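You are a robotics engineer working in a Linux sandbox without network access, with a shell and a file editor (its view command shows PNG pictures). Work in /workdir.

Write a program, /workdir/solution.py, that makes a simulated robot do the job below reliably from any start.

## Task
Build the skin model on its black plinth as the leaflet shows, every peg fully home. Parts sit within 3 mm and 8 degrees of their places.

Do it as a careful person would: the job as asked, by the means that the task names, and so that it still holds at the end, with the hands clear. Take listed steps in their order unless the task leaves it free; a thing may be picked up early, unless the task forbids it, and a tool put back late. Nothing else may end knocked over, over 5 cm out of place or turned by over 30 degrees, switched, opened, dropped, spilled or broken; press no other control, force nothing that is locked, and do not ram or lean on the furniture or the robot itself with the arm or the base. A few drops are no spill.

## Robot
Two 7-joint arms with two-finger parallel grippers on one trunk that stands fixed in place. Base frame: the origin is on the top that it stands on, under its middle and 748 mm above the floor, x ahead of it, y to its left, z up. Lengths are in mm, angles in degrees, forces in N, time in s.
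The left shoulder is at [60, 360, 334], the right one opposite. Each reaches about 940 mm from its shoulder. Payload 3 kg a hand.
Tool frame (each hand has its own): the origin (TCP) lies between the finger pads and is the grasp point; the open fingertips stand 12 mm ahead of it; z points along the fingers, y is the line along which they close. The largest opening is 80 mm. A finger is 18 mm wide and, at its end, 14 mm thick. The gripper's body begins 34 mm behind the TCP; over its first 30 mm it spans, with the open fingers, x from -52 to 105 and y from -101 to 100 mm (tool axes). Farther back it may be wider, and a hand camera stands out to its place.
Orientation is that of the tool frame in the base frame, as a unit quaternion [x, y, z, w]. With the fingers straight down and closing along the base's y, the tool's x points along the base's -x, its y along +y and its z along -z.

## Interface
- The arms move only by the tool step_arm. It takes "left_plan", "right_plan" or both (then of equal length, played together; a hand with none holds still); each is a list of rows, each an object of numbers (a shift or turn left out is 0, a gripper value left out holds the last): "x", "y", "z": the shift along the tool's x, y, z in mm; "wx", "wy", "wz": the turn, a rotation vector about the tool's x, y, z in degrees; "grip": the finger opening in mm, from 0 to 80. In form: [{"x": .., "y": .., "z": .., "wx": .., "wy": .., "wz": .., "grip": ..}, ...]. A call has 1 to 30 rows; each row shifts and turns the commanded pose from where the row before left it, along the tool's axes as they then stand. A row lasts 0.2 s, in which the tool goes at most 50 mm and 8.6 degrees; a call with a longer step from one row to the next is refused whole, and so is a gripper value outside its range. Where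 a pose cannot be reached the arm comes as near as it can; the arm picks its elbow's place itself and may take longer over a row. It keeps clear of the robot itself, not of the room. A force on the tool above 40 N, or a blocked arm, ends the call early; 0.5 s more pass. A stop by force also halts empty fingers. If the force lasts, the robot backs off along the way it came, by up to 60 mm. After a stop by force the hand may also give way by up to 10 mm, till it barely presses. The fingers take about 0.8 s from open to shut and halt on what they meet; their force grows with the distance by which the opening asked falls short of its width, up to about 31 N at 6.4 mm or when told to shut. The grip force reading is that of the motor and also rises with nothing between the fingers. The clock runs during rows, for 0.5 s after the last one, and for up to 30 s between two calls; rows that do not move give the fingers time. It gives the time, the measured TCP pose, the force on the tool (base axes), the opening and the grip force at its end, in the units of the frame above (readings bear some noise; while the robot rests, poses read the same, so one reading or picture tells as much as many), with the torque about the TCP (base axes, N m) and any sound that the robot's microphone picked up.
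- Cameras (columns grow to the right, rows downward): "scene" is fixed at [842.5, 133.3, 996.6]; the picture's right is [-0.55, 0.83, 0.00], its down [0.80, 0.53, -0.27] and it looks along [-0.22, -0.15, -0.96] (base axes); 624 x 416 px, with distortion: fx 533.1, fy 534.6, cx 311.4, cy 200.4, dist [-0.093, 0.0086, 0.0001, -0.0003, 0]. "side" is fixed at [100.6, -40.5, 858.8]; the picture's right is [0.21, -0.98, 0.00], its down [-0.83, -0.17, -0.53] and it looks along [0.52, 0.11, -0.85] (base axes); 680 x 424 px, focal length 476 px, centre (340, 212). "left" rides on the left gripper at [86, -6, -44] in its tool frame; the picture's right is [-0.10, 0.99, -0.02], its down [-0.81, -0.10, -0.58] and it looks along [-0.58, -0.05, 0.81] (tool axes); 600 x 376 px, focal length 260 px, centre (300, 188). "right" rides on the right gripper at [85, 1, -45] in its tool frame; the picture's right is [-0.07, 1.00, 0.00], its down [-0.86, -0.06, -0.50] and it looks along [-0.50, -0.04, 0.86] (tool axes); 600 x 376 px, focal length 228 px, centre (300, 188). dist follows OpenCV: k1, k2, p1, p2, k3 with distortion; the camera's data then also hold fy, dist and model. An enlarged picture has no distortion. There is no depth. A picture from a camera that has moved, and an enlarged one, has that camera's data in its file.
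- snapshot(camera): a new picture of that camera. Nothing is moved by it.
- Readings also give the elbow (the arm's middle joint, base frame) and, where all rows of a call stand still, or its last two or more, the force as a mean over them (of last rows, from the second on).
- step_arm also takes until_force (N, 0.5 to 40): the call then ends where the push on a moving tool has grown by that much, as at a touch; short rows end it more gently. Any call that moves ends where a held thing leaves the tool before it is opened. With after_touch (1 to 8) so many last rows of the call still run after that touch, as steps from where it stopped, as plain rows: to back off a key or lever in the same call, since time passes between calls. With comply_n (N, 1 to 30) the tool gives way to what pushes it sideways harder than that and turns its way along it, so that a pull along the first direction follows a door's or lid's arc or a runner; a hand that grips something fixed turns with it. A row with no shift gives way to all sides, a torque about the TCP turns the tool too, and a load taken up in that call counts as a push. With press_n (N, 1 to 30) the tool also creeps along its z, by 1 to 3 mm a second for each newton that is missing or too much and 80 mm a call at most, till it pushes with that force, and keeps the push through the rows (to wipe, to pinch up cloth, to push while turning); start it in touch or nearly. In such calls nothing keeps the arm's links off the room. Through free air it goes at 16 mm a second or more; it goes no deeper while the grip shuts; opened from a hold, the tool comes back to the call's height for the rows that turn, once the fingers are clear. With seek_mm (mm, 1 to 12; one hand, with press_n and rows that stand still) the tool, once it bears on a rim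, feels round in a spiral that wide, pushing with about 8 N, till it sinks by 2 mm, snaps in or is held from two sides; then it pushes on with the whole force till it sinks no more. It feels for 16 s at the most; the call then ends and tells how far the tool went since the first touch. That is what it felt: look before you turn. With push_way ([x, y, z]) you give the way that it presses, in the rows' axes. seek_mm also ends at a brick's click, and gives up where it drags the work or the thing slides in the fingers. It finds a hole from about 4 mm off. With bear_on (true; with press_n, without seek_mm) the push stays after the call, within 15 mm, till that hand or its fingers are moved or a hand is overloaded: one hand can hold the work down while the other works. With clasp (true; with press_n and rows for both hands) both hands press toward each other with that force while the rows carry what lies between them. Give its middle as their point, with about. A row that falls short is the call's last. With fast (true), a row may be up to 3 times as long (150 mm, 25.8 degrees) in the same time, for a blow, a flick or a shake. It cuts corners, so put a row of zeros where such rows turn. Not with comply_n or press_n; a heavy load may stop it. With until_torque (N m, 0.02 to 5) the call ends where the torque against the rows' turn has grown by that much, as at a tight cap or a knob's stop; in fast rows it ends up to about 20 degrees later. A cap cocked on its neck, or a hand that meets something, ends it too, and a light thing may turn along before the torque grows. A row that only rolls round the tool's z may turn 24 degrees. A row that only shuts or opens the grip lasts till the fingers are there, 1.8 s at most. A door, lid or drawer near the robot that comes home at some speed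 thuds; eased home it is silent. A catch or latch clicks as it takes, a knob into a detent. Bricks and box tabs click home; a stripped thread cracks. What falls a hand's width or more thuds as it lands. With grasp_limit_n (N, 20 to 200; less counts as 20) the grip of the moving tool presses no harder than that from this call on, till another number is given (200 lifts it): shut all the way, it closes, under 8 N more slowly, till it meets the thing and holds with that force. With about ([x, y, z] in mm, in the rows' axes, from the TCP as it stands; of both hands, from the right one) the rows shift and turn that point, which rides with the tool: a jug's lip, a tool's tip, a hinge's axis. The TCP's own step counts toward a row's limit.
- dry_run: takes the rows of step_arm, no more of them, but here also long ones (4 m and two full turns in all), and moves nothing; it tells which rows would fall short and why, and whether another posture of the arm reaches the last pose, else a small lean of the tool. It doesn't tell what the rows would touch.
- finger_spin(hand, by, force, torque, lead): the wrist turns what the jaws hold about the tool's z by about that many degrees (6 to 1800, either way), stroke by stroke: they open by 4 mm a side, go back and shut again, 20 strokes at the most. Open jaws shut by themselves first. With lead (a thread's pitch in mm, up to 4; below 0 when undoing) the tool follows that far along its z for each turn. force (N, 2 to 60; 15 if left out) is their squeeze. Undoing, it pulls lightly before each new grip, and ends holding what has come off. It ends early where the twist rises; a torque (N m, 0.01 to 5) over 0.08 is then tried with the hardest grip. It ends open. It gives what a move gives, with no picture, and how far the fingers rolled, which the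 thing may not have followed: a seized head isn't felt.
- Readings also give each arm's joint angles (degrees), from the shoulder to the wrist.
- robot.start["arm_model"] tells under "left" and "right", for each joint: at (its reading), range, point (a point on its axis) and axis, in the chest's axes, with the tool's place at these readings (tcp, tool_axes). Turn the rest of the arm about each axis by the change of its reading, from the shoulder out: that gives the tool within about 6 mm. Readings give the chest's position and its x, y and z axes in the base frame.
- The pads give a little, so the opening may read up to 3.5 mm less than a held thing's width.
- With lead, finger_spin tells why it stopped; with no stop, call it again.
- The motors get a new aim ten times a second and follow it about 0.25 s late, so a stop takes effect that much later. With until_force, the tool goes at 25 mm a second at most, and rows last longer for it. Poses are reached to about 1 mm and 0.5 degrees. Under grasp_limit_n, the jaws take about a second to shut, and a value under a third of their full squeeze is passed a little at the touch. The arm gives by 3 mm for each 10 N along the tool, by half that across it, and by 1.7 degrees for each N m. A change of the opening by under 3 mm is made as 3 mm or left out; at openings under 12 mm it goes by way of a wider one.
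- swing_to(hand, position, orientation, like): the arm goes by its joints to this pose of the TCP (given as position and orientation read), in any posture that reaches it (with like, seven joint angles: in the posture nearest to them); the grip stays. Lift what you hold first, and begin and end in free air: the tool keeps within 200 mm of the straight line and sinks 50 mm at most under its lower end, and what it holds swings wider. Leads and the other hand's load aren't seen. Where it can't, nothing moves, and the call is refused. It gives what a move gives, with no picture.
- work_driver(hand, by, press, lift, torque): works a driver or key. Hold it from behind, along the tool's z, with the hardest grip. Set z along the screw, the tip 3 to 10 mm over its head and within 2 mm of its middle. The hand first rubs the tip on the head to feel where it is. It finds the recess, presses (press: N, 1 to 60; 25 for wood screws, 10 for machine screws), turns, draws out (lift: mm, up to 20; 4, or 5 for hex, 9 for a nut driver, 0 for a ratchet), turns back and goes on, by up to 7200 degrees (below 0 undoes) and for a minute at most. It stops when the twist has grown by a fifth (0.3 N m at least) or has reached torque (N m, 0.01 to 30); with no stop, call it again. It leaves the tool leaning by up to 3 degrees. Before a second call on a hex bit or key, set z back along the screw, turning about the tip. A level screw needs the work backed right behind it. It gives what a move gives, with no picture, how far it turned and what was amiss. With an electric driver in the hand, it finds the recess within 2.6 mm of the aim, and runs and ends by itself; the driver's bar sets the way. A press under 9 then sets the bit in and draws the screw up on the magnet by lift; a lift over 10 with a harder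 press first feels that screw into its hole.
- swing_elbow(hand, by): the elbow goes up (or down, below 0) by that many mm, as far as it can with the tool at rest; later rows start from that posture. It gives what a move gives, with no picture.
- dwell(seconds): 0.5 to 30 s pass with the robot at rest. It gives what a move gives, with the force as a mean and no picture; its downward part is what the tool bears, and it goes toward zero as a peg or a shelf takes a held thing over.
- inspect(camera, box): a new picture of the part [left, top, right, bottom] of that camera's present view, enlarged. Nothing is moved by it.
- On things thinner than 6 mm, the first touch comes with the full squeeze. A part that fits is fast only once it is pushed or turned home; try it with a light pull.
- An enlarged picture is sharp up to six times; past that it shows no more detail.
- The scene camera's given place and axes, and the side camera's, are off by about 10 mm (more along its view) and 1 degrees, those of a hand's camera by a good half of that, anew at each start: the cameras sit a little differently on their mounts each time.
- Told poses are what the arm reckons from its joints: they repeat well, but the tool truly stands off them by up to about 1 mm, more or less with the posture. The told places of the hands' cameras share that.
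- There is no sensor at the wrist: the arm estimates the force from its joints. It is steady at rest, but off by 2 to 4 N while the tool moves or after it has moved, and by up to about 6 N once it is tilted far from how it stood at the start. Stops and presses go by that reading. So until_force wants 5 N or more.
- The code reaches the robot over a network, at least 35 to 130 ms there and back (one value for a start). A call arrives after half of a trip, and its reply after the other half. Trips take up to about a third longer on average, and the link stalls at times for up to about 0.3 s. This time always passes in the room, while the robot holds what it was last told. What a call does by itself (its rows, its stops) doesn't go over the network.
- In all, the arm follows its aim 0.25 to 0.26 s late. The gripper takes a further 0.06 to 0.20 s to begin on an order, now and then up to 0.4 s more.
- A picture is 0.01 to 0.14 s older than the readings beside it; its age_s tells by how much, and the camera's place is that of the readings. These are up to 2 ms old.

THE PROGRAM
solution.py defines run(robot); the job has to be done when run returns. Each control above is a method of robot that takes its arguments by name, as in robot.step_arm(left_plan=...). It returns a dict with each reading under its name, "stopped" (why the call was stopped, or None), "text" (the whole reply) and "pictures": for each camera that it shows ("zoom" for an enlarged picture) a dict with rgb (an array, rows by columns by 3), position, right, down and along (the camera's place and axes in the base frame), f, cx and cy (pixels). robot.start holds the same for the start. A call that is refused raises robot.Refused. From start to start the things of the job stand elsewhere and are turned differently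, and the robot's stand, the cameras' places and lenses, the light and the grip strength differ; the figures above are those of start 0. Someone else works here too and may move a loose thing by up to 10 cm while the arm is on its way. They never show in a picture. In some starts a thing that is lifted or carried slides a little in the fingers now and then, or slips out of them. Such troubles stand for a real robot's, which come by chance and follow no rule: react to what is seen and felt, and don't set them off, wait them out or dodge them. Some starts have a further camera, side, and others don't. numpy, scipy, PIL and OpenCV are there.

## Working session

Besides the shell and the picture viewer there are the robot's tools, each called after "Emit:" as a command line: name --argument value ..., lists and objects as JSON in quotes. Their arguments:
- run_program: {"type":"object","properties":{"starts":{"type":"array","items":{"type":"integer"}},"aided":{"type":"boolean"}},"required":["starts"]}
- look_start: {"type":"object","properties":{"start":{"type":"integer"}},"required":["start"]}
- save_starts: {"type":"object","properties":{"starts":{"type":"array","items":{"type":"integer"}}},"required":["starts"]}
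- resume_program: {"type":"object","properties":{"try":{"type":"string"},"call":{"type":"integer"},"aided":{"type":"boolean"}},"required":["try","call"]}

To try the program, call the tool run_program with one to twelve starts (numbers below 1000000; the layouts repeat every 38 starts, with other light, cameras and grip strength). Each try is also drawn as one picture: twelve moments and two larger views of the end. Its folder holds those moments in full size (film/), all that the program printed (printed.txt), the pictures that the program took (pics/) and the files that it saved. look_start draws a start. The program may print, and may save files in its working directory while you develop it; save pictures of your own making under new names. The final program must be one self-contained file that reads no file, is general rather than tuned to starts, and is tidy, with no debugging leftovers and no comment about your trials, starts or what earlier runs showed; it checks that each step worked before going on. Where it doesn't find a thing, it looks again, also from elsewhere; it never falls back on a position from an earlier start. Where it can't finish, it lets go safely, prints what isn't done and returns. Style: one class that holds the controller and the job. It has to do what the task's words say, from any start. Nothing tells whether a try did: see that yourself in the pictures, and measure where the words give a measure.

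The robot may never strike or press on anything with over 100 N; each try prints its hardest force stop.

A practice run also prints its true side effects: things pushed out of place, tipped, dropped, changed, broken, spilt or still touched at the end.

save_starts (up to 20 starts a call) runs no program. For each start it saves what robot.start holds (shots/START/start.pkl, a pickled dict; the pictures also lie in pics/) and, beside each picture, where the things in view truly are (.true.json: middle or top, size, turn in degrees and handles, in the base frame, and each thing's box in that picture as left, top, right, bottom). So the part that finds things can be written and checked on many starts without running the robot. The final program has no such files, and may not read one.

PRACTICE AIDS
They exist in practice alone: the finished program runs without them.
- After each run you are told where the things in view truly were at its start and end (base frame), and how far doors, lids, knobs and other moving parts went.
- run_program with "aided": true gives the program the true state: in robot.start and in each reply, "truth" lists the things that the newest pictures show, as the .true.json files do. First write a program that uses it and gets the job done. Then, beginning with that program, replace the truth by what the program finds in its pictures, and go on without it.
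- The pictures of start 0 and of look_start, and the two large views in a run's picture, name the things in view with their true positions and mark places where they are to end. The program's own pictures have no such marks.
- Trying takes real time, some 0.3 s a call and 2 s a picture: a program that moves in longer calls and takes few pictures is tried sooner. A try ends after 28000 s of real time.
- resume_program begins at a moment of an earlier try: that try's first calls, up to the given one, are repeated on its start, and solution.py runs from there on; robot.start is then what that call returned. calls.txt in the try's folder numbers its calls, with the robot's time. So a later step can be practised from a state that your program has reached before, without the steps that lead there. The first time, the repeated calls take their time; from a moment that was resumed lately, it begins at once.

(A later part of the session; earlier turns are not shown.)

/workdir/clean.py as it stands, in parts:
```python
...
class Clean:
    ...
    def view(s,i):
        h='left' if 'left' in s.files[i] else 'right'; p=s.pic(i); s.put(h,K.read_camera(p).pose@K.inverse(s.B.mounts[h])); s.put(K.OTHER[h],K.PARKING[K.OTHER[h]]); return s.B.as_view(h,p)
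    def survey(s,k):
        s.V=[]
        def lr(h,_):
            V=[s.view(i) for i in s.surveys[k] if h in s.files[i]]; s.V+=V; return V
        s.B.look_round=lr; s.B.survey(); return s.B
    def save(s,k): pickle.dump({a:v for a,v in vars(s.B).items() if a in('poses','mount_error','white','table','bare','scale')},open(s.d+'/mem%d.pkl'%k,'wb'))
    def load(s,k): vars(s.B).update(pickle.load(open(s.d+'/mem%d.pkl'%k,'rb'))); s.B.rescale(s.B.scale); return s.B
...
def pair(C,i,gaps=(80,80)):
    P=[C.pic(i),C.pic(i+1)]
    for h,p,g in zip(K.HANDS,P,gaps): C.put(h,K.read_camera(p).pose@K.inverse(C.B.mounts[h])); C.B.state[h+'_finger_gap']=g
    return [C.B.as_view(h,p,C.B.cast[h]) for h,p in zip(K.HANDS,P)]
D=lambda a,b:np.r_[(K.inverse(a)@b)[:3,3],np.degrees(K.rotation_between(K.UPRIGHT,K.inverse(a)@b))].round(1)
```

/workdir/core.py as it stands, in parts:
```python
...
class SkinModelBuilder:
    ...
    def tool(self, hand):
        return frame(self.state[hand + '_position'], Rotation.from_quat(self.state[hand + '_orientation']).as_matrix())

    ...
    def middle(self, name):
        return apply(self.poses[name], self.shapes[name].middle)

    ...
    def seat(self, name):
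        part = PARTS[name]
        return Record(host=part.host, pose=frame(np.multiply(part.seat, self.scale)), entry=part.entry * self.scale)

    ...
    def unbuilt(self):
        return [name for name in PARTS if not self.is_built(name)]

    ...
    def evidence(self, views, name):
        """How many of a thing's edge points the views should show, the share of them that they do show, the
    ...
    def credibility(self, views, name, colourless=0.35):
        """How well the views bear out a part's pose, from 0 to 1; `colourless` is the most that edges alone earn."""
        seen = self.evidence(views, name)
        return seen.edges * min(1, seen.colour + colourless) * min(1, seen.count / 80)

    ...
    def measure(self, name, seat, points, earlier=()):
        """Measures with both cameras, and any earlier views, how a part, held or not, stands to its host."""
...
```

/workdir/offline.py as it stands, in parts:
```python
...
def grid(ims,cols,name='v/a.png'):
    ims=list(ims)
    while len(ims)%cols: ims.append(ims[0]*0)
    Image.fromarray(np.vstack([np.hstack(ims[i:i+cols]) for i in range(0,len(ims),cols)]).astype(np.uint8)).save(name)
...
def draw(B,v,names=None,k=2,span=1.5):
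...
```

View /workdir/v/a.png

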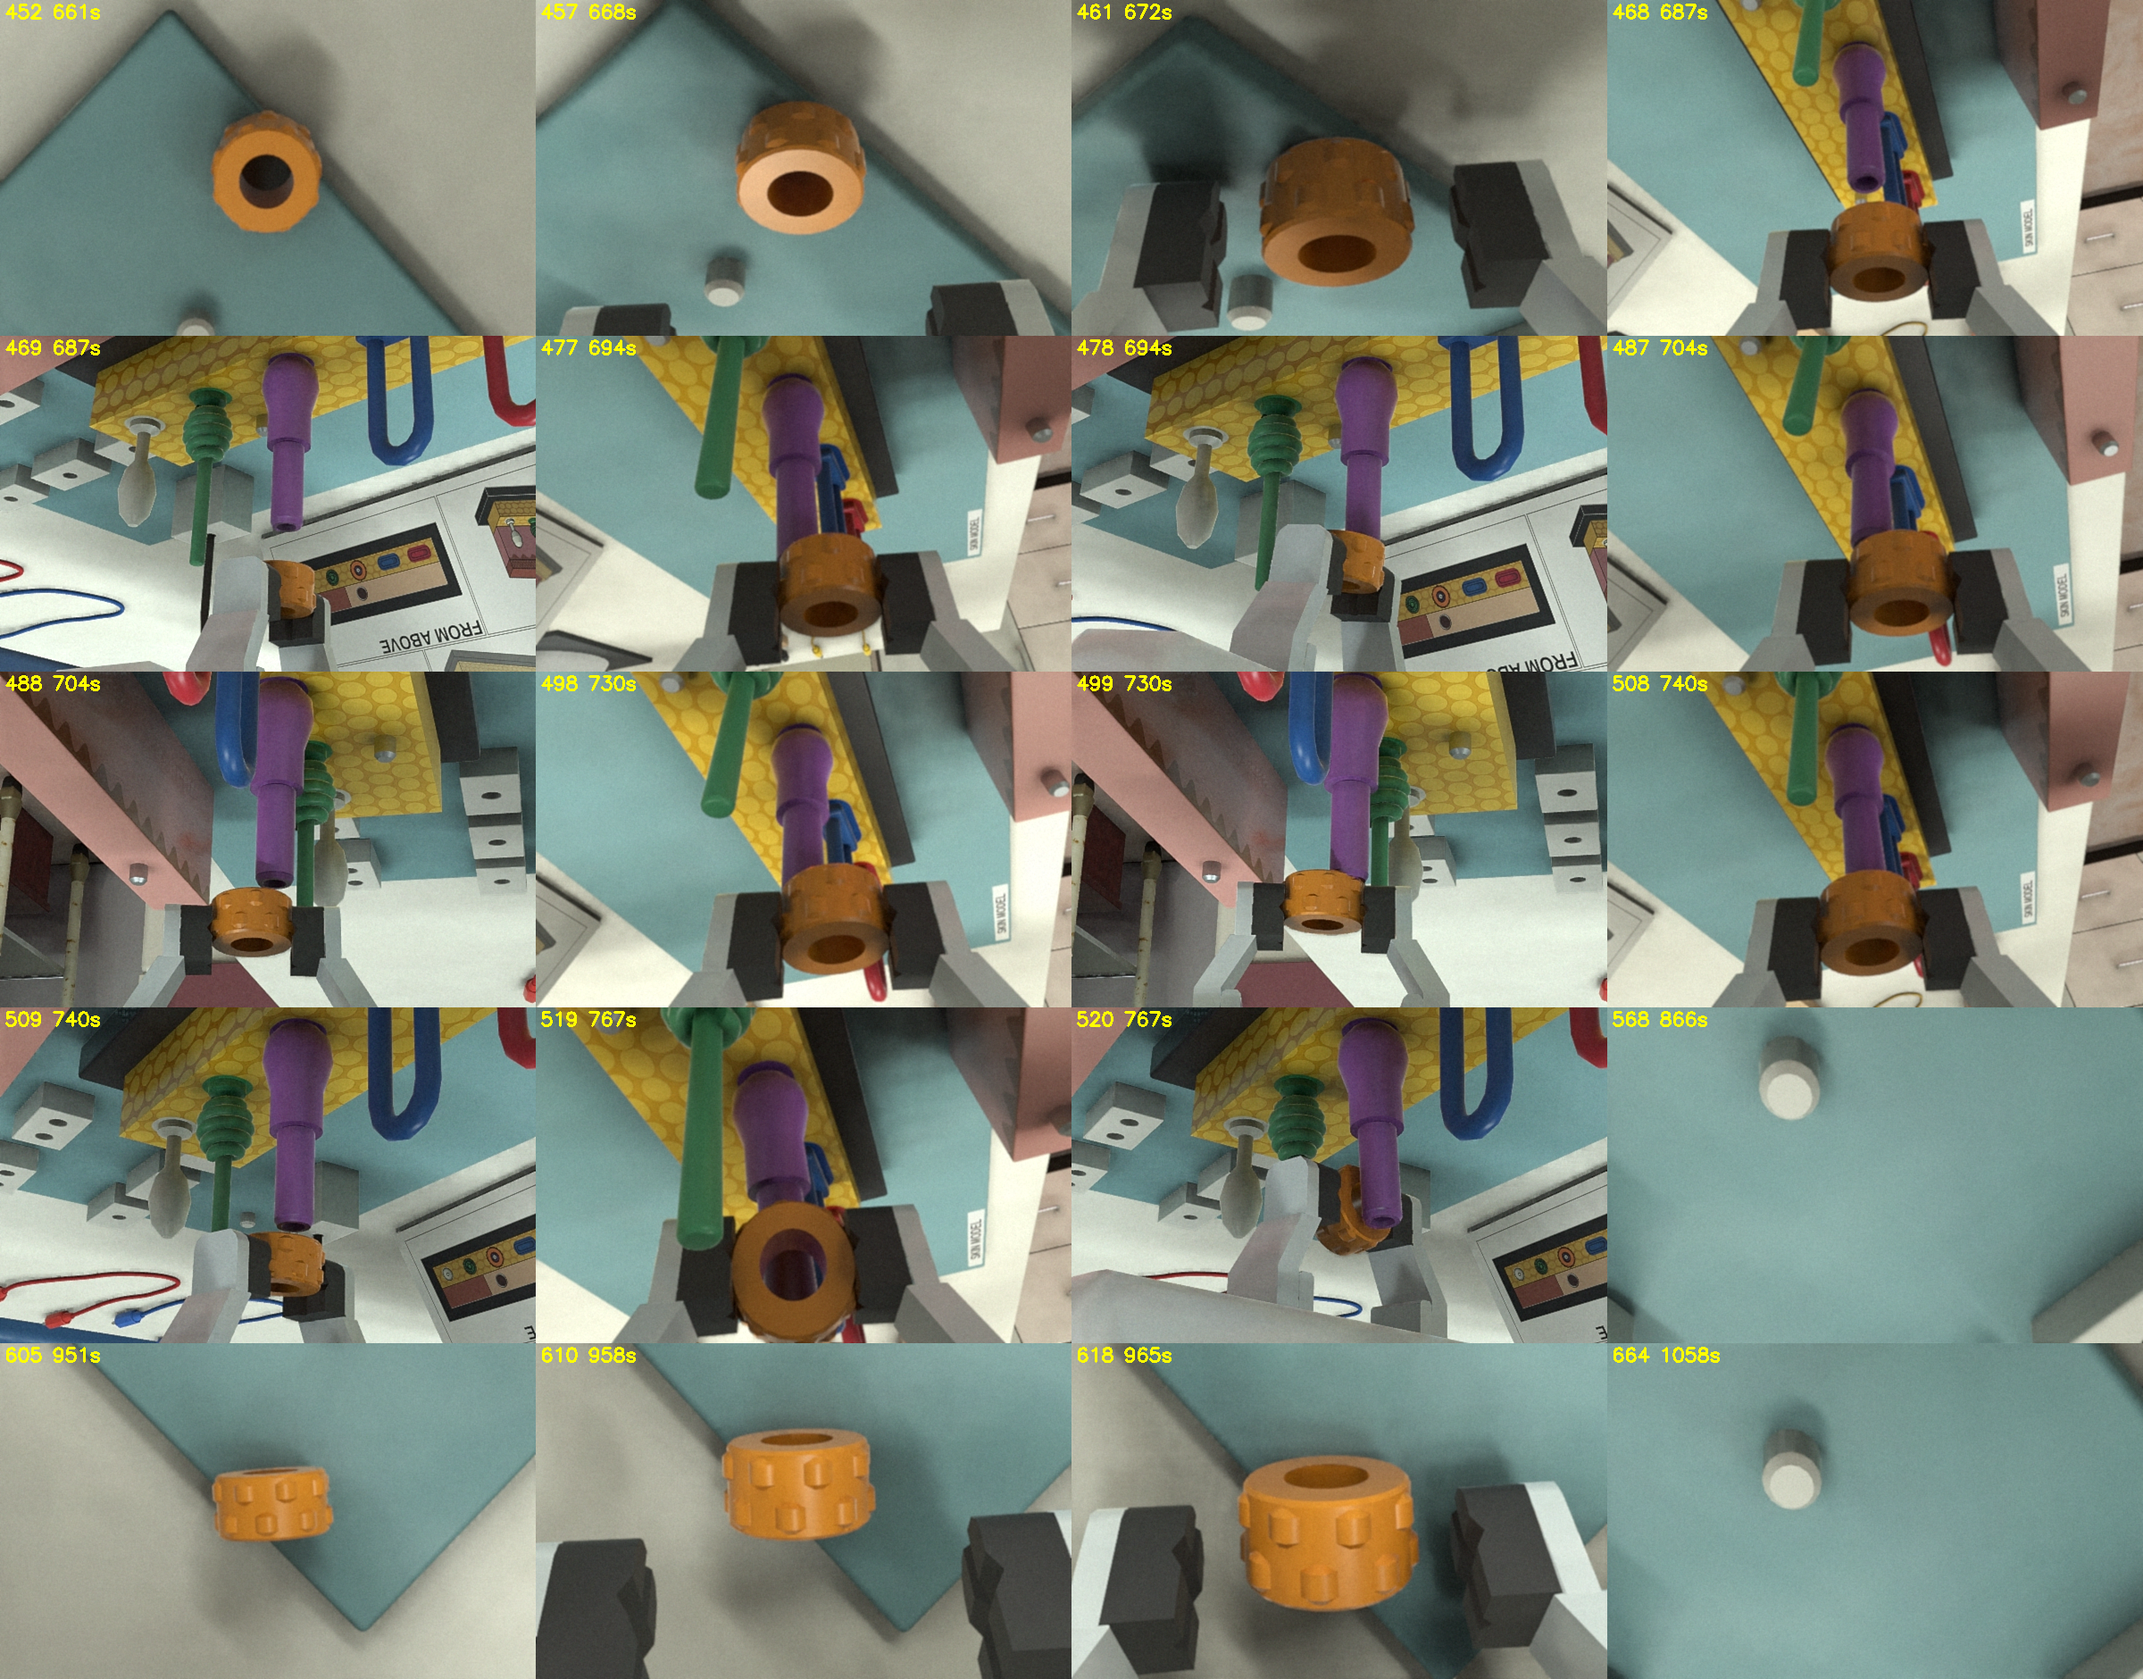

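```bash
cd /workdir && cat offline.py; cat src/30_pictures.py
```

```text
import pickle,cv2,numpy as np,time
from PIL import Image
import core as K
from tr import truth
np.set_printoptions(precision=2,suppress=True,linewidth=200)
TN={'fat':'fat layer','dermis':'dermis block','epidermis':'epidermis layer','horny':'horny layer','artery':'artery loop','vein':'vein loop','sweat':'sweat gland','nerve':'nerve ending','follicle':'hair follicle','oil':'oil gland','hair':'hair shaft','plinth':'model plinth'}
def tposes(s):
    T=truth(s); sc=T['model plinth']['size'][0]/270; out={}
    for n,m in TN.items():
        t=T[m]
        if t['tilt']<8: out[n]=K.frame(t['centre'])@K.turn('z',t['yaw'])@K.frame(-sc*K.SHAPES[n].middle)
    out['board']=out['holders']=out['plinth']@K.frame((0,40*sc,0))
    return out,sc
def grid(ims,cols,name='v/a.png'):
    ims=list(ims)
    while len(ims)%cols: ims.append(ims[0]*0)
    Image.fromarray(np.vstack([np.hstack(ims[i:i+cols]) for i in range(0,len(ims),cols)]).astype(np.uint8)).save(name)
class Fake:
    def __init__(s,n): s.start=pickle.load(open(f'shots/{n}/start.pkl','rb'))
    def snapshot(s,camera): return s.start
    def inspect(s,camera,box): return {'pictures':{'zoom':s.start['pictures'][camera]}}
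def load(s):
    B=K.SkinModelBuilder(Fake(s)); V=[]
    for p in pickle.load(open(f'runs/010_start{s}/log.pkl','rb'))[1:]:
        B.state.update(p['st']); V.append(B.as_view(p['cam'],p))
    return B,V
def err(B,n,t):
    P=B.poses[n]; c=B.middle(n); yaw=np.degrees(np.arctan2(P[1,0],P[0,0])); tilt=np.degrees(np.arccos(P[2,2]))
    m=180 if n in('vein','artery') else 360
    dy=(yaw-t['yaw']+m/2)%m-m/2 if n in('vein','artery','fat','dermis','epidermis','horny','plinth') else 0
    return np.r_[c-t['centre'],dy,tilt-t['tilt']]
def draw(B,v,names=None,k=2,span=1.5):
    im=cv2.resize(v.rgb,None,fx=k,fy=k,interpolation=cv2.INTER_CUBIC)
    for n in names or B.poses:
        m=B.edges_of(v,n,span)
        if m is None: continue
        ok=m.strength*np.exp(-(m.offset/np.hypot(.6,.7*m.pixel))**4)>.5
        for q,o in zip(K.project(v,m.points)[0],ok): cv2.circle(im,tuple(((q+.5)*k-.5).round().astype(int)),1,(0,255,0) if o else (255,0,255),-1)
    return im

def world(s):
    B=K.SkinModelBuilder(Fake(s)); T=truth(s); tp,sc=tposes(s); B.rescale(sc); B.poses=tp
    for n in K.PARTS:
        t=T[TN[n]]
        if n not in tp:
            R=K.turn('z',t['yaw'])@K.turn('x',t['tilt'] if t['tilt']>45 else 0); tp[n]=K.frame(t['centre'])@R@K.frame(-sc*K.SHAPES[n].middle)
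    tp['table']=K.frame((0,0,tp['plinth'][2,3]-8*sc))
    l=[t for k,t in T.items() if 'leaflet' in k]
    c=l[0]['centre'] if l else (220,0)
    tp['leaflet']=K.frame((c[0]+100,c[1],tp['table'][2,3]))
    g=K.grid_points(np.argwhere(np.ones(K.GRID_SIZE[::-1])),0); B.table=B.bare=((abs(g[:,1])<490)&(g[:,0]<tp['board'][0,3]+175)).reshape(K.GRID_SIZE[::-1])
    if os.path.exists(f'w/{s}.pkl'): B.poses,sc,B.table,B.bare=pickle.load(open(f'w/{s}.pkl','rb')); B.rescale(sc)
    return B
def pdesc(p):
    if not p: return None
    g=K.inverse(p.pose)@p.pick.tool
    return '%s %s c%.1f x%.0f z%.0f p%.0f o%.0f/%.0f %s'%(p.name,p.pick.hand[0]+'>'*bool(p.handover)+'R'*bool(p.way.slack),getattr(p,'cost',0),g[0,3],g[2,3],np.degrees(np.arccos(np.clip(-g[2,2],-1,1))),p.pick.opening-p.way.width,p.place.opening-p.way.width,p.in_way or '')
import glob,copy,os,sys
class Run:
    def __init__(s,d):
        s.d=d=glob.glob(f'runs/{d}')[0]; s.meta,s.marks=pickle.load(open(d+'/meta.pkl','rb')); s.start=pickle.load(open(d+'/start.pkl','rb'))
        s.files=sorted((f for f in glob.glob(d+'/pics/*.png')),key=lambda f:int(os.path.basename(f).split('_')[0]))[-len(s.meta):]
        s.B=K.SkinModelBuilder(s)
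    def snapshot(s,camera): return Fake(0).start
    def inspect(s,camera,box): return Fake(0).inspect(camera,box)
    def at(s,i,mem=None):
        m=copy.deepcopy(mem or s.meta[i][2]); s.B.state.update(m.pop('state')); vars(s.B).update(m); s.B.rescale(s.B.scale)
        for k in s.marks:
            if k[1]<=i: s.B.table,s.B.bare=k[3:5]
        if mem: s.B.bare=s.B.bare|s.B.table&(K.skyline(s.B.things('table','board'),22)>s.B.table_height())
        return s.B
    def view(s,i):
        s.at(i); h,p,_=s.meta[i]; return s.B.as_view(h,dict(p,rgb=np.array(Image.open(s.files[i]).convert('RGB'))),p.get('cast',1))
    def views(s,a,b):
        V=[s.view(i) for i in range(a,b)]; return s.at(a),V
def remeasure(R,i,name,seat=None):
    V=[R.view(i),R.view(i+1)]; B=R.at(i); it=iter(V); B.look=lambda *a: next(it); seat=seat or B.seat(name); p=B.poses[name]
    try: B.measure(name,seat,None)
    except K.Setback as e: print(e)
    del B.look
    d=lambda a,b:np.r_[(K.inverse(a)@b)[:3,3],np.degrees(K.rotation_between(K.UPRIGHT,K.inverse(a)@b))].round(1)
    print(i,name,d(p,B.poses[name]),d(B.poses[seat.host]@seat.pose,B.poses[name]),'%.2f'%B.credibility(V,name))
    return B,V
import re
def meas_list(R):
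    out=[]; name=None
    for l in open(R.d+'/dbg.txt'):
        m=re.search(r'PLAN (\w+)->(\w+)',l)
        if m: name,host=m.groups()
        m=re.search(r'#(\d+) +meas',l)
        if m and host!='holders': out.append((name,int(m.group(1))-2))
    return out
def first(d):
    R=Run(d); V=[R.view(i) for i in range(16)]; B=R.at(16,R.marks[0][2])
    for v in V: v.pose=v.pose@B.mount_error[v.hand]; K.develop(v,B.white[v.hand])
    return B,V
def firsts():
    return sorted({int(d.split('start')[1]):d[5:] for d in sorted(glob.glob('runs/0[1-9]*')) if d>'runs/013' and os.path.exists(d+'/meta.pkl') and open(d+'/dbg.txt').read().count('#16 surveyed') and 'RESUMED' not in open(d+'/dbg.txt').read()}.items())
def topview(B,c,extra=(),r=170,k=1.2):
    im=np.zeros((int(2*r*k),)*2+(3,),np.uint8); px=lambda p:np.int32(np.c_[c[1]-p[:,1]+r,c[0]-p[:,0]+r]*k)
    cv2.fillConvexPoly(im,cv2.convexHull(px(K.grid_points(np.argwhere(B.table),0))),(200,200,200))
    col={'board':(130,160,190),'holders':(250,250,250),'plinth':(40,40,40),'fat':(220,200,40),'dermis':(230,150,150),'epidermis':(190,110,70),'horny':(220,190,140),'artery':(220,20,20),'vein':(30,60,220),'nerve':(255,255,220),'sweat':(20,170,80),'follicle':(150,70,190),'oil':(240,140,0),'hair':(0,0,0),'leaflet':(160,160,160)}
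    def pieces(sh,P):
        pts=sh.skin; h=np.maximum.reduceat(pts@sh.planes[:,:3].T+sh.planes[:,3],sh.starts,axis=-1)
        return [cv2.convexHull(px(K.apply(P,pts[m<.05]))) for m in h.T if (m<.05).any()]
    for n in col:
        if n in B.poses:
            for h in pieces(B.shapes[n],B.poses[n]): cv2.fillConvexPoly(im,h,col[n]); cv2.polylines(im,[h],True,tuple(int(v*.7) for v in col[n]))
    for sh,P in extra:
        for h in pieces(sh,P)[:1]: cv2.polylines(im,[h],True,(255,0,255))
    return im
def marked(s):
    d,i=s.split(':'); R=Run(d); m=[m for m in R.marks if m[1]<=int(i)][-1]; return R.at(min(m[1],len(R.meta)),m[2])


# ---------------------------------------------------------------- pictures

# Hue, saturation and brightness, with the bare table as neutral and of brightness 1.
COLOURS = {
    'board': ((160, 225), (0.12, 0.48), (0.5, 9)),
    'plinth': ((-90, 400), (-1, 0.35), (-1, 0.56)),
    'fat': ((35, 62), (0.33, 2), (0.3, 9)),
    'dermis': ((-38, 19), (0.15, 0.45), (0.25, 9)),
    'epidermis': ((-3, 31), (0.28, 0.66), (0.15, 9)),
    'horny': ((13, 54), (0.11, 0.4), (0.3, 9)),
    'artery': ((-18, 11), (0.42, 2), (0.15, 9)),
    'vein': ((208, 238), (0.44, 2), (0.2, 9)),
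    'nerve': ((-90, 400), (-1, 0.15), (0.5, 9)),
    'sweat': ((125, 175), (0.32, 2), (0.2, 9)),
    'follicle': ((256, 302), (0.26, 2), (0.25, 9)),
    'oil': ((18, 40), (0.52, 2), (0.25, 9)),
    'hair': ((-90, 400), (-1, 0.45), (-1, 0.85)),
    'table': ((-90, 400), (-1, 0.12), (0.48, 9)),
}
TINTS = [(1, 1, 1), (1, 1, 1), (1, 1.03, 0.96), (1, 0.97, 1.04)]
PROFILE = 22        # the most steps that are taken to either side of an edge


def read_camera(picture):
    axes = Rotation.from_matrix(np.array([picture['right'], picture['down'], picture['along']]).T)
    return Record(pose=frame(picture['position'], axes.as_matrix()), f=float(picture['f']),
                  centre=np.array([picture['cx'], picture['cy']]) - 0.5, size=np.array(picture['rgb'].shape[1::-1]))


def develop(view, white):
    """Prepares a picture: `tones` for finding edges, `hsv` for telling colours."""
    rgb = view.rgb.astype(np.float32)
    soft = cv2.GaussianBlur(rgb, (0, 0), 0.7)
    red, green, blue = soft.transpose(2, 0, 1)
    view.tones = np.dstack([rgb.mean(2) + 25, 1.5 * (red - green), 1.2 * (blue - green)])
    view.hsv = cv2.cvtColor(soft / white.astype(np.float32), cv2.COLOR_RGB2HSV)
    view.hsv[..., 0] = (view.hsv[..., 0] + 50) % 360 - 50
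    view.masks = {}


def grain(view):
    """For each pixel, the direction across the edge there as a vector at twice its angle, up to 1 long."""
    if 'grain' not in view.masks:
        size = view.f / 250
        tones = cv2.GaussianBlur(view.tones, (0, 0), 0.7 * size)
        down, right = np.array(np.gradient(tones, axis=(0, 1))) / tones[..., :1] * np.float32(size)
        doubled = np.dstack([(right ** 2 - down ** 2).sum(2), 2 * (right * down).sum(2)])
        slope = np.linalg.norm(doubled, axis=2) ** 0.5
        crest = slope - cv2.morphologyEx(slope, cv2.MORPH_OPEN, np.ones((2 * int(1.5 * size) + 1,) * 2, np.uint8))
        sharpness = np.clip(3 * (crest - 0.7 * np.median(slope)) / (slope + 0.02), 0, 1)
        view.masks['grain'] = unit(doubled) * sharpness[..., None]
    return view.masks['grain']


def colour_mask(view, name):
    """How well each pixel has the thing's colour, from 0 to 255."""
    if name not in view.masks:
        mask = 255
        for channel, (low, high), soft in zip(view.hsv.transpose(2, 0, 1), COLOURS[name], (8, 0.08, 0.14)):
            mask = mask * np.clip(np.minimum(channel - low, high - channel) / soft + 0.5, 0, 1)
        brightness, width = view.hsv[..., 2], 2 * int(view.f / 32) + 1
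        if name == 'hair':          # a thin streak that is darker than both its sides
            beside = cv2.morphologyEx(brightness, cv2.MORPH_CLOSE, np.ones((width, width), np.uint8))
            mask = mask * np.clip((0.85 - brightness / (beside + 1e-3)) / 0.15, 0, 1)
        if name == 'nerve':         # as pale as the table, but never far from an edge
            edges = np.linalg.norm(cv2.GaussianBlur(grain(view), (0, 0), width / 16), axis=2) > 0.3
            mask = mask * cv2.dilate(np.uint8(edges), np.ones((width, width), np.uint8))
        view.masks[name] = mask.astype(np.uint8)
    return view.masks[name]


def project(view, points):
    """Pixels of the points, their depths, and which of them lie in the picture."""
    local = apply(inverse(view.pose), points)
    depth = np.maximum(local[..., 2], 1)
    pixels = view.f * local[..., :2] / depth[..., None] + view.centre
    return pixels, depth, (depth > 20) & (pixels > 3).all(-1) & (pixels < view.size - 4).all(-1)


def sample(image, pixels):
    flat = pixels.reshape(len(pixels), -1, 2).astype(np.float32)
    values = cv2.remap(image, flat, None, cv2.INTER_LINEAR, borderMode=cv2.BORDER_REPLICATE)
    return values.reshape(pixels.shape[:-1] + image.shape[2:]).astype(np.float32)


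def in_sight(view, points, screens):
    seen = project(view, points)[2]
    for shape, pose in view.screens + screens:
        if seen.any():
            margin = 2 if shape is PALM or shape is FINGER else -0.7
            seen[seen] = ~screened(shape, pose, points[seen], view.pose[:3, 3], margin)
    return seen


def visible_edges(view, shape, pose, screens):
    """Points on the shape's edges that show in the view, the edges' directions (with the shape on
    their one and same side) and which of them lie on its silhouette."""
    points, directions, left, right = shape.edges.transpose(1, 0, 2)
    rays = unit(apply(inverse(pose), view.pose[:3, 3]) - points)
    facing = np.array([(left * rays).sum(1), (right * rays).sum(1)])
    bend = (left * right).sum(1)
    rim = facing[0] * facing[1] < 0
    across = np.cross(rays, directions)
    keep = (rim | (facing.min(0) > 0.08) & ((bend < 0.8) | (bend > 0.9999))) & (np.linalg.norm(across, axis=1) > 0.2)
    directions = directions * np.where((across * (left + right)).sum(1) < 0, -1, 1)[:, None]
    points, directions, rim = apply(pose, points[keep]), directions[keep] @ pose[:3, :3].T, rim[keep]
    seen = in_sight(view, points, screens)
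    seen[seen] = ~screened(shape, pose, points[seen], view.pose[:3, 3], -0.06)
    return points[seen], directions[seen], rim[seen]


def match_edges(view, name, shape, pose, screens, span):
    """Seeks the picture's edges up to `span` mm beside the shape's.  Gives the edge points, the
    directions across them, the size of a pixel there, how far that way the likeliest edge lies and its
    strength, and as a `profile` in steps of `stride` how likely an edge is at each distance."""
    points, directions, rim = visible_edges(view, shape, pose, screens)
    if len(points) < 4:
        return None
    across = unit(np.cross(view.pose[:3, 3] - points, directions))
    pixels = project(view, points)[0]
    along = unit(project(view, points + 0.1 * directions)[0] - pixels)
    shift = (project(view, points + 0.1 * across)[0] - pixels) * 10
    shift -= along * (shift * along).sum(1, keepdims=True)
    pixel = 1 / np.linalg.norm(shift, axis=1)
    count = int(np.clip(np.median(span / pixel) / 0.7, 4, PROFILE))
    stride, steps = np.maximum(span, 2.2 * pixel) / count, np.arange(-count - 3, count + 4)
    lines = pixels[:, None] + (stride[:, None] * steps)[..., None] * shift[:, None]
    tones = sample(view.tones, lines[:, :, None] + along[:, None, None] * [[-1.2], [0], [1.2]]).mean(2)
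    slope = np.linalg.norm(tones[:, 3:-1] - tones[:, 1:-3], axis=2)
    before, peak, after = slope[:, :-2], slope[:, 1:-1], slope[:, 2:]
    strength = np.clip(np.log(50 * peak / tones[:, 3:-3, 0] + 1e-6) / 2.5, 0, 1.5) * (peak >= before) * (peak > after)
    colour = sample(colour_mask(view, name), lines) / 255 if name in COLOURS else np.zeros(lines.shape[:2])
    colour_ends = np.clip(colour[:, :-6] + colour[:, 1:-5] - colour[:, 5:-1] - colour[:, 6:], -0.3, 1.5)
    merit = strength * (0.6 + colour_ends * rim[:, None])
    best = np.arange(len(points)), (merit * np.exp(-0.9 * (steps[3:-3] / count) ** 2)).argmax(1)
    fraction = np.clip(0.5 * (after - before)[best] / np.maximum((2 * peak - before - after)[best], 1e-6), -0.5, 0.5)
    return Record(points=points, across=across, rim=rim, pixel=pixel, offset=(best[1] - count + fraction) * stride,
                  strength=np.minimum(strength[best] * 2, 1), stride=stride,
                  profile=np.pad(np.sqrt(merit), ((0, 0), (PROFILE - count + 1,) * 2)))


def effect(match, axes):
    """How far each matched edge moves across itself for a shift along, or a turn about, the axes."""
    return np.c_[match.across @ axes[:3, :3], np.cross(match.points - axes[:3, 3], match.across) @ axes[:3, :3]]


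def outline_match(views, profile, places, axis):
    """How well the views show a turned shape's outline, given as (height, radius) pairs, at each place."""
    total, count = np.zeros(len(places)), np.full(len(places), 1.5)
    height, radius = np.float32(profile[1:] + profile[:-1]).T / 2
    rise, swell = np.float32(profile[1:] - profile[:-1]).T
    for view in views:
        pixels, _, seen = project(view, places)
        seen[seen] = gripper_mask(view)[tuple(pixels[seen, ::-1].astype(int).T)]
        for chunk in np.array_split(np.flatnonzero(seen), seen.sum() // 5000 + 1) if seen.any() else ():
            side = np.cross(axis, unit(places[chunk] - view.pose[:3, 3]))
            centre, up, out = (np.complex64(project(view, places[chunk] + way)[0] @ [[1], [1j]])
                               for way in (0, axis, unit(side)))
            flanks = []
            for way in (out - centre, centre - out):
                spots, run = centre + height * (up - centre) + radius * way, rise * (up - centre) + swell * way
                edges = sample(grain(view), np.dstack([spots.real, spots.imag])).view(np.complex64)[..., 0]
                flanks.append(-(edges * np.exp(-2j * np.angle(run))).real)
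            weight = np.linalg.norm(side, axis=1)
            total[chunk] += weight * (np.minimum(*flanks) + sum(flanks)).mean(1) / 3
            count[chunk] += weight
    return total / count


def gripper_mask(view):
    """1 where the view is free of both grippers."""
    if 'free' not in view.masks:
        grid = np.stack(np.meshgrid(*(np.arange(2, n, 4) for n in view.size)), -1)
        rays = unit(np.dstack([(grid - view.centre) / view.f, np.ones(grid.shape[:2])])).reshape(-1, 3)
        hidden = sum(screened(shape, pose, apply(view.pose, 330 * rays), view.pose[:3, 3], 3)
                     for shape, pose in view.screens)
        view.masks['free'] = cv2.resize(np.uint8(hidden == 0).reshape(grid.shape[:2]), tuple(view.size))
    return view.masks['free']


# The space over the table in which things are sought, as a grid indexed by z, y, x.
CELL, GRID_ORIGIN, GRID_SIZE = 2.5, np.array([200, -680, -20]), (256, 544)


def grid_points(cells, height):
    return np.c_[np.asarray(cells)[:, ::-1] * CELL + GRID_ORIGIN[:2], np.full(len(cells), height)]


def look_up(grid, points):
    """The values of a grid over the table at these points."""
    cells = np.clip((points - GRID_ORIGIN)[..., :2] / CELL + 0.5, 0, np.subtract(GRID_SIZE, 1)).astype(int)
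    x, y = np.moveaxis(cells, -1, 0)
    return grid[y, x]


def skyline(bodies, margin):
    """For each cell, the height of the (shape, pose) pairs there, all grown by the margin."""
    heights = np.full(GRID_SIZE[::-1], -99.0)
    spots = grid_points(np.argwhere(heights), -99)
    for shape, pose in bodies:
        near = np.flatnonzero(np.hypot(*(spots - apply(pose, shape.middle)).T[:2]) < shape.radius + 2 * margin)
        enter, leave = crossing(shape, apply(inverse(pose), spots[near]), pose[2, :3], margin)
        heights.flat[near] = np.maximum(heights.flat[near], np.where(enter < leave, leave, 0).max(1) - 99)
    return heights


def grid_to_pixels(view, height):
    camera = np.array([[view.f, 0, view.centre[0]], [0, view.f, view.centre[1]], [0, 0, 1]]) @ inverse(view.pose)[:3]
    return camera @ [[CELL, 0, GRID_ORIGIN[0]], [0, CELL, GRID_ORIGIN[1]], [0, 0, height], [0, 0, 1]]


def agreement(views, name, heights, table=None):
    """For each cell at these heights, the share of the views that show the colour there.  Where
    the floor has that colour too, the views count only as far as the given table reaches."""
    votes = np.zeros((len(heights), GRID_SIZE[1], GRID_SIZE[0], 2), np.uint16)
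    for view in views:
        layers = np.dstack([colour_mask(view, name) * gripper_mask(view), 255 * gripper_mask(view)])
        rows = np.arange(view.size[1])
        layers[view.pose[2, 2] + view.pose[2, 1] * (rows - view.centre[1]) / view.f > -0.3] = 0
        if table is not None:
            floor = cv2.warpPerspective(np.uint8(table), grid_to_pixels(view, 0), tuple(view.size)) == 0
            coloured, all_floor = layers[floor].sum(0)
            layers[floor] *= coloured < 0.12 * all_floor
        for level, height in zip(votes, heights):
            level += cv2.warpPerspective(layers, grid_to_pixels(view, height), GRID_SIZE,
                                         flags=cv2.INTER_LINEAR | cv2.WARP_INVERSE_MAP)
    return np.divide(votes[..., 0], np.maximum(votes[..., 1], 600), dtype=np.float32)


def triangulated_features(views):
    """Places of the printed details that show in two views."""
    finder, places = cv2.SIFT_create(900, contrastThreshold=0.025), [np.zeros((0, 3))]
    features = []
    for view in views:
        spots, looks = finder.detectAndCompute(cv2.cvtColor(view.rgb, cv2.COLOR_RGB2GRAY), None)
        if len(spots) > 2:
            pixels = np.array([spot.pt for spot in spots])
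            rays = np.c_[(pixels - view.centre) / view.f, np.ones(len(spots))] @ view.pose[:3, :3].T
            features.append((view.pose[:3, 3], unit(rays), looks))
    for (eye_a, rays_a, looks_a), (eye_b, rays_b, looks_b) in itertools.combinations(features, 2):
        pairs = [m for m, n in cv2.BFMatcher().knnMatch(looks_a, looks_b, k=2) if m.distance < 0.75 * n.distance]
        a, b = rays_a[[m.queryIdx for m in pairs]], rays_b[[m.trainIdx for m in pairs]]
        normal, base = np.cross(a, b), eye_b - eye_a
        good = (np.linalg.norm(normal, axis=1) > 0.15) & (np.abs(unit(normal) @ base) < 1.5)
        distance = (np.cross(base, b[good]) * normal[good]).sum(1) / (normal[good] ** 2).sum(1)
        places.append(eye_a + a[good] * distance[:, None])
    return np.vstack(places)
```

```bash
cd /workdir && cat > a.py <<'E'
from clean import *
C=Clean('030_start3003')
od=K.SkinModelBuilder.detect
def det(s,v,n):
    r=od(s,v,n); print('  detect',n,'%.2f'%r,s.middle(n).round() if n in s.poses else None); return r
K.SkinModelBuilder.detect=det
for k in range(4):
    B=C.survey(k); C.save(k); print(k,'unbuilt',B.unbuilt(),'missing',[n for n in K.PARTS if n not in B.poses],B.white,B.cast,B.scale,flush=True)
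    if 'oil' in B.poses: print(B.evidence(C.V,'oil'))
E
time python3 a.py
```

```text
  detect dermis 0.78 [678. 102.  36.]
  detect fat 0.70 [ 499. -303.   18.]
  detect epidermis 0.79 [424.  58.  14.]
  detect horny 0.83 [481.  47.  10.]
  detect vein 0.61 [583. 419.  29.]
  detect artery 0.68 [648. 275.  37.]
  detect sweat 0.73 [600. 204.  45.]
  detect follicle 0.66 [650. 401.  33.]
  detect oil 0.74 [442. 371.  10.]
  detect hair 0.93 [455. 248.  50.]
  detect nerve 0.00 None
  detect nerve 0.00 None
  detect nerve 0.00 None
  detect nerve 0.00 None
0 unbuilt ['fat', 'vein', 'artery', 'nerve', 'sweat', 'follicle', 'oil', 'hair', 'dermis', 'epidermis', 'horny'] missing ['nerve'] {'left': array([183., 185., 162.], dtype=float32), 'right': array([214., 212., 212.], dtype=float32)} {'left': array([1.01, 1.  , 1.01]), 'right': array([0.93, 0.96, 0.9 ])} 1.0008250452009348
namespace(count=700, edges=np.float64(0.7329498340615656), colour=np.float64(0.8327619808830864), ends=np.float64(0.7491022241596382))
  detect nerve 0.58 [574. 255.  32.]
1 unbuilt ['fat', 'vein', 'artery', 'nerve', 'sweat', 'follicle', 'oil', 'hair', 'dermis', 'epidermis', 'horny'] missing [] {'left': array([183., 185., 162.], dtype=float32), 'right': array([214., 212., 212.], dtype=float32)} {'left': array([1.01, 1.  , 1.01]), 'right': array([0.93, 0.96, 0.9 ])} 1.0008250452009348
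namespace(count=613, edges=np.float64(0.7196742291770332), colour=np.float64(0.8605197364922317), ends=np.float64(0.7006776230658661))
  detect fat 0.73 [574.  41.  38.]
  detect epidermis 0.79 [ 592. -424.    6.]
  detect horny 0.78 [ 369. -384.    5.]
  detect vein 0.67 [586.  -4.  70.]
  detect artery 0.72 [583. -54.  70.]
  detect sweat 0.70 [590.  95.  78.]
  detect follicle 0.71 [588.  48.  75.]
  detect oil 0.67 [439. 371.  15.]
  detect nerve 0.77 [592. 138.  66.]
2 unbuilt ['oil', 'hair', 'dermis', 'epidermis', 'horny'] missing [] {'left': array([183., 185., 162.], dtype=float32), 'right': array([214., 212., 212.], dtype=float32)} {'left': array([1.01, 1.  , 1.01]), 'right': array([0.93, 0.96, 0.9 ])} 1.0008250452009348
namespace(count=723, edges=np.float64(0.6751939271416221), colour=np.float64(0.9679170753014947), ends=np.float64(0.7860124079746239))
3 unbuilt ['oil', 'hair', 'dermis', 'epidermis', 'horny'] missing [] {'left': array([183., 185., 162.], dtype=float32), 'right': array([214., 212., 212.], dtype=float32)} {'left': array([1.01, 1.  , 1.01]), 'right': array([0.93, 0.96, 0.9 ])} 1.0008250452009348
namespace(count=812, edges=np.float64(0.65086088594917), colour=np.float64(0.9320614747880752), ends=np.float64(0.7434008383995421))
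real	3m43.265s
user	6m23.510s
sys	0m2.028s
```

```bash
cd /workdir && sed -n 425,470p runs/030_start3003/calls.txt | awk '{printf "%s:%s ", $1,$4}'; cat > a.py <<'E'
from clean import *
C=Clean('030_start3003'); B=C.load(2)
print('follicle in survey',D(B.poses['fat']@B.seat('follicle').pose,B.poses['follicle']))
for n in ('fat','vein','artery','nerve','sweat','follicle'):
    st=B.seat(n); print(n,D(B.poses[st.host]@st.pose,B.poses[n])); B.poses[n]=B.poses[st.host]@st.pose
def meas(i,name,gaps):
    V=pair(C,i,gaps); it=iter(V); B.look=lambda *a: next(it); seat=B.seat(name)
    if B.load: B.poses[name]=B.tool(B.load.hand)@B.load.pose
    try: B.measure(name,seat,None)
    except K.Setback as e: print(e)
    print(i,name,'seat',D(B.poses[seat.host]@seat.pose,B.poses[name]),'%.2f'%B.credibility(V,name,.65),'foll',D(B.poses['fat']@B.seat('follicle').pose,B.poses['follicle']),'%.2f'%B.evidence(V,'follicle').edges, 'fat %.2f'%B.evidence(V,'fat').edges)
    return [draw(B,v,['fat','follicle',name,'plinth','holders'],1) for v in V]
ims=meas(442,'follicle',(12,80))+meas(446,'follicle',(28,80))
C.view(461); B.load=K.Record(name='oil',hand='left',pose=K.inverse(B.tool('left'))@pickle.load(open(C.d+'/mem1.pkl','rb'))['poses']['oil'])
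for i in (468,471,477,480,487): ims+=meas(i,'oil',(24,80))
grid(ims[:12],3)
E
time python3 a.py
```

```text
425:step_arm 426:inspect 427:inspect 428:step_arm 429:inspect 430:step_arm 431:swing_to 432:step_arm 433:inspect 434:inspect 435:step_arm 436:step_arm 437:step_arm 438:step_arm 439:step_arm 440:step_arm 441:step_arm 442:inspect 443:inspect 444:step_arm 445:step_arm 446:inspect 447:inspect 448:step_arm 449:swing_to 450:step_arm 451:swing_to 452:inspect 453:snapshot 454:step_arm 455:step_arm 456:step_arm 457:inspect 458:step_arm 459:step_arm 460:step_arm 461:inspect 462:step_arm 463:dry_run 464:step_arm 465:step_arm 466:swing_to 467:step_arm 468:inspect 469:inspect 470:step_arm follicle in survey [-0.3 -0.5  0.2 -0.4  0.1  5. ]
fat [-0.1  0.4  0.5 -0.3  0.   0. ]
vein [  0.3   0.4  -0.7  -0.2   0.7 179.1]
artery [ 0.5  0.8 -0.3 -0.1 -0.5  0.9]
nerve [-0.8  0.6  1.2 -0.   0.7  4.9]
sweat [-0.   0.1  1.2 -0.7 -0.1 -7.8]
follicle [-0.4  0.   0.7 -0.7  0.1  5. ]
442 follicle seat [-0.4 -0.5 -0.1  0.8  2.2 -0.2] 0.74 foll [-0.4 -0.5 -0.1  0.8  2.2 -0.2] 0.74 fat 0.88
446 follicle seat [ 0.7 -0.5  1.3 -0.4 -0.8 -0.3] 0.74 foll [ 0.7 -0.5  1.3 -0.4 -0.8 -0.3] 0.74 fat 0.88
the oil gland does not show where it should be
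468 oil seat [  -2.9  170.7 -254.6   -0.9  176.6   -4. ] 0.00 foll [ 0.6 -0.6  1.6 -0.3 -0.5 -0.4] 0.78 fat 0.79
the oil gland does not show where it should be
471 oil seat [  -2.1  165.4 -266.3   -0.9  176.2   -4.6] 0.00 foll [ 0.4 -0.6  0.8 -0.2 -0.5 -0.3] 0.73 fat 0.79
the oil gland does not show where it should be
477 oil seat [ -43.   170.9 -262.8    1.2 -176.     2.1] 0.00 foll [ 0.2 -0.5  0.2 -0.4 -0.3 -0.4] 0.72 fat 0.87
the oil gland does not show where it should be
480 oil seat [ -42.1  171.4 -248.5    1.2 -176.1    2.1] 0.00 foll [ 0.  -0.5  0.1 -0.5 -0.2 -0.4] 0.67 fat 0.86
the oil gland does not show where it should be
487 oil seat [  20.1  159.  -266.6   -1.   172.    -5.8] 0.00 foll [ 0.  -0.5 -0.1 -0.5 -0.4 -0.4] 0.67 fat 0.71
real	0m3.801s
user	0m5.105s
sys	0m0.108s
```

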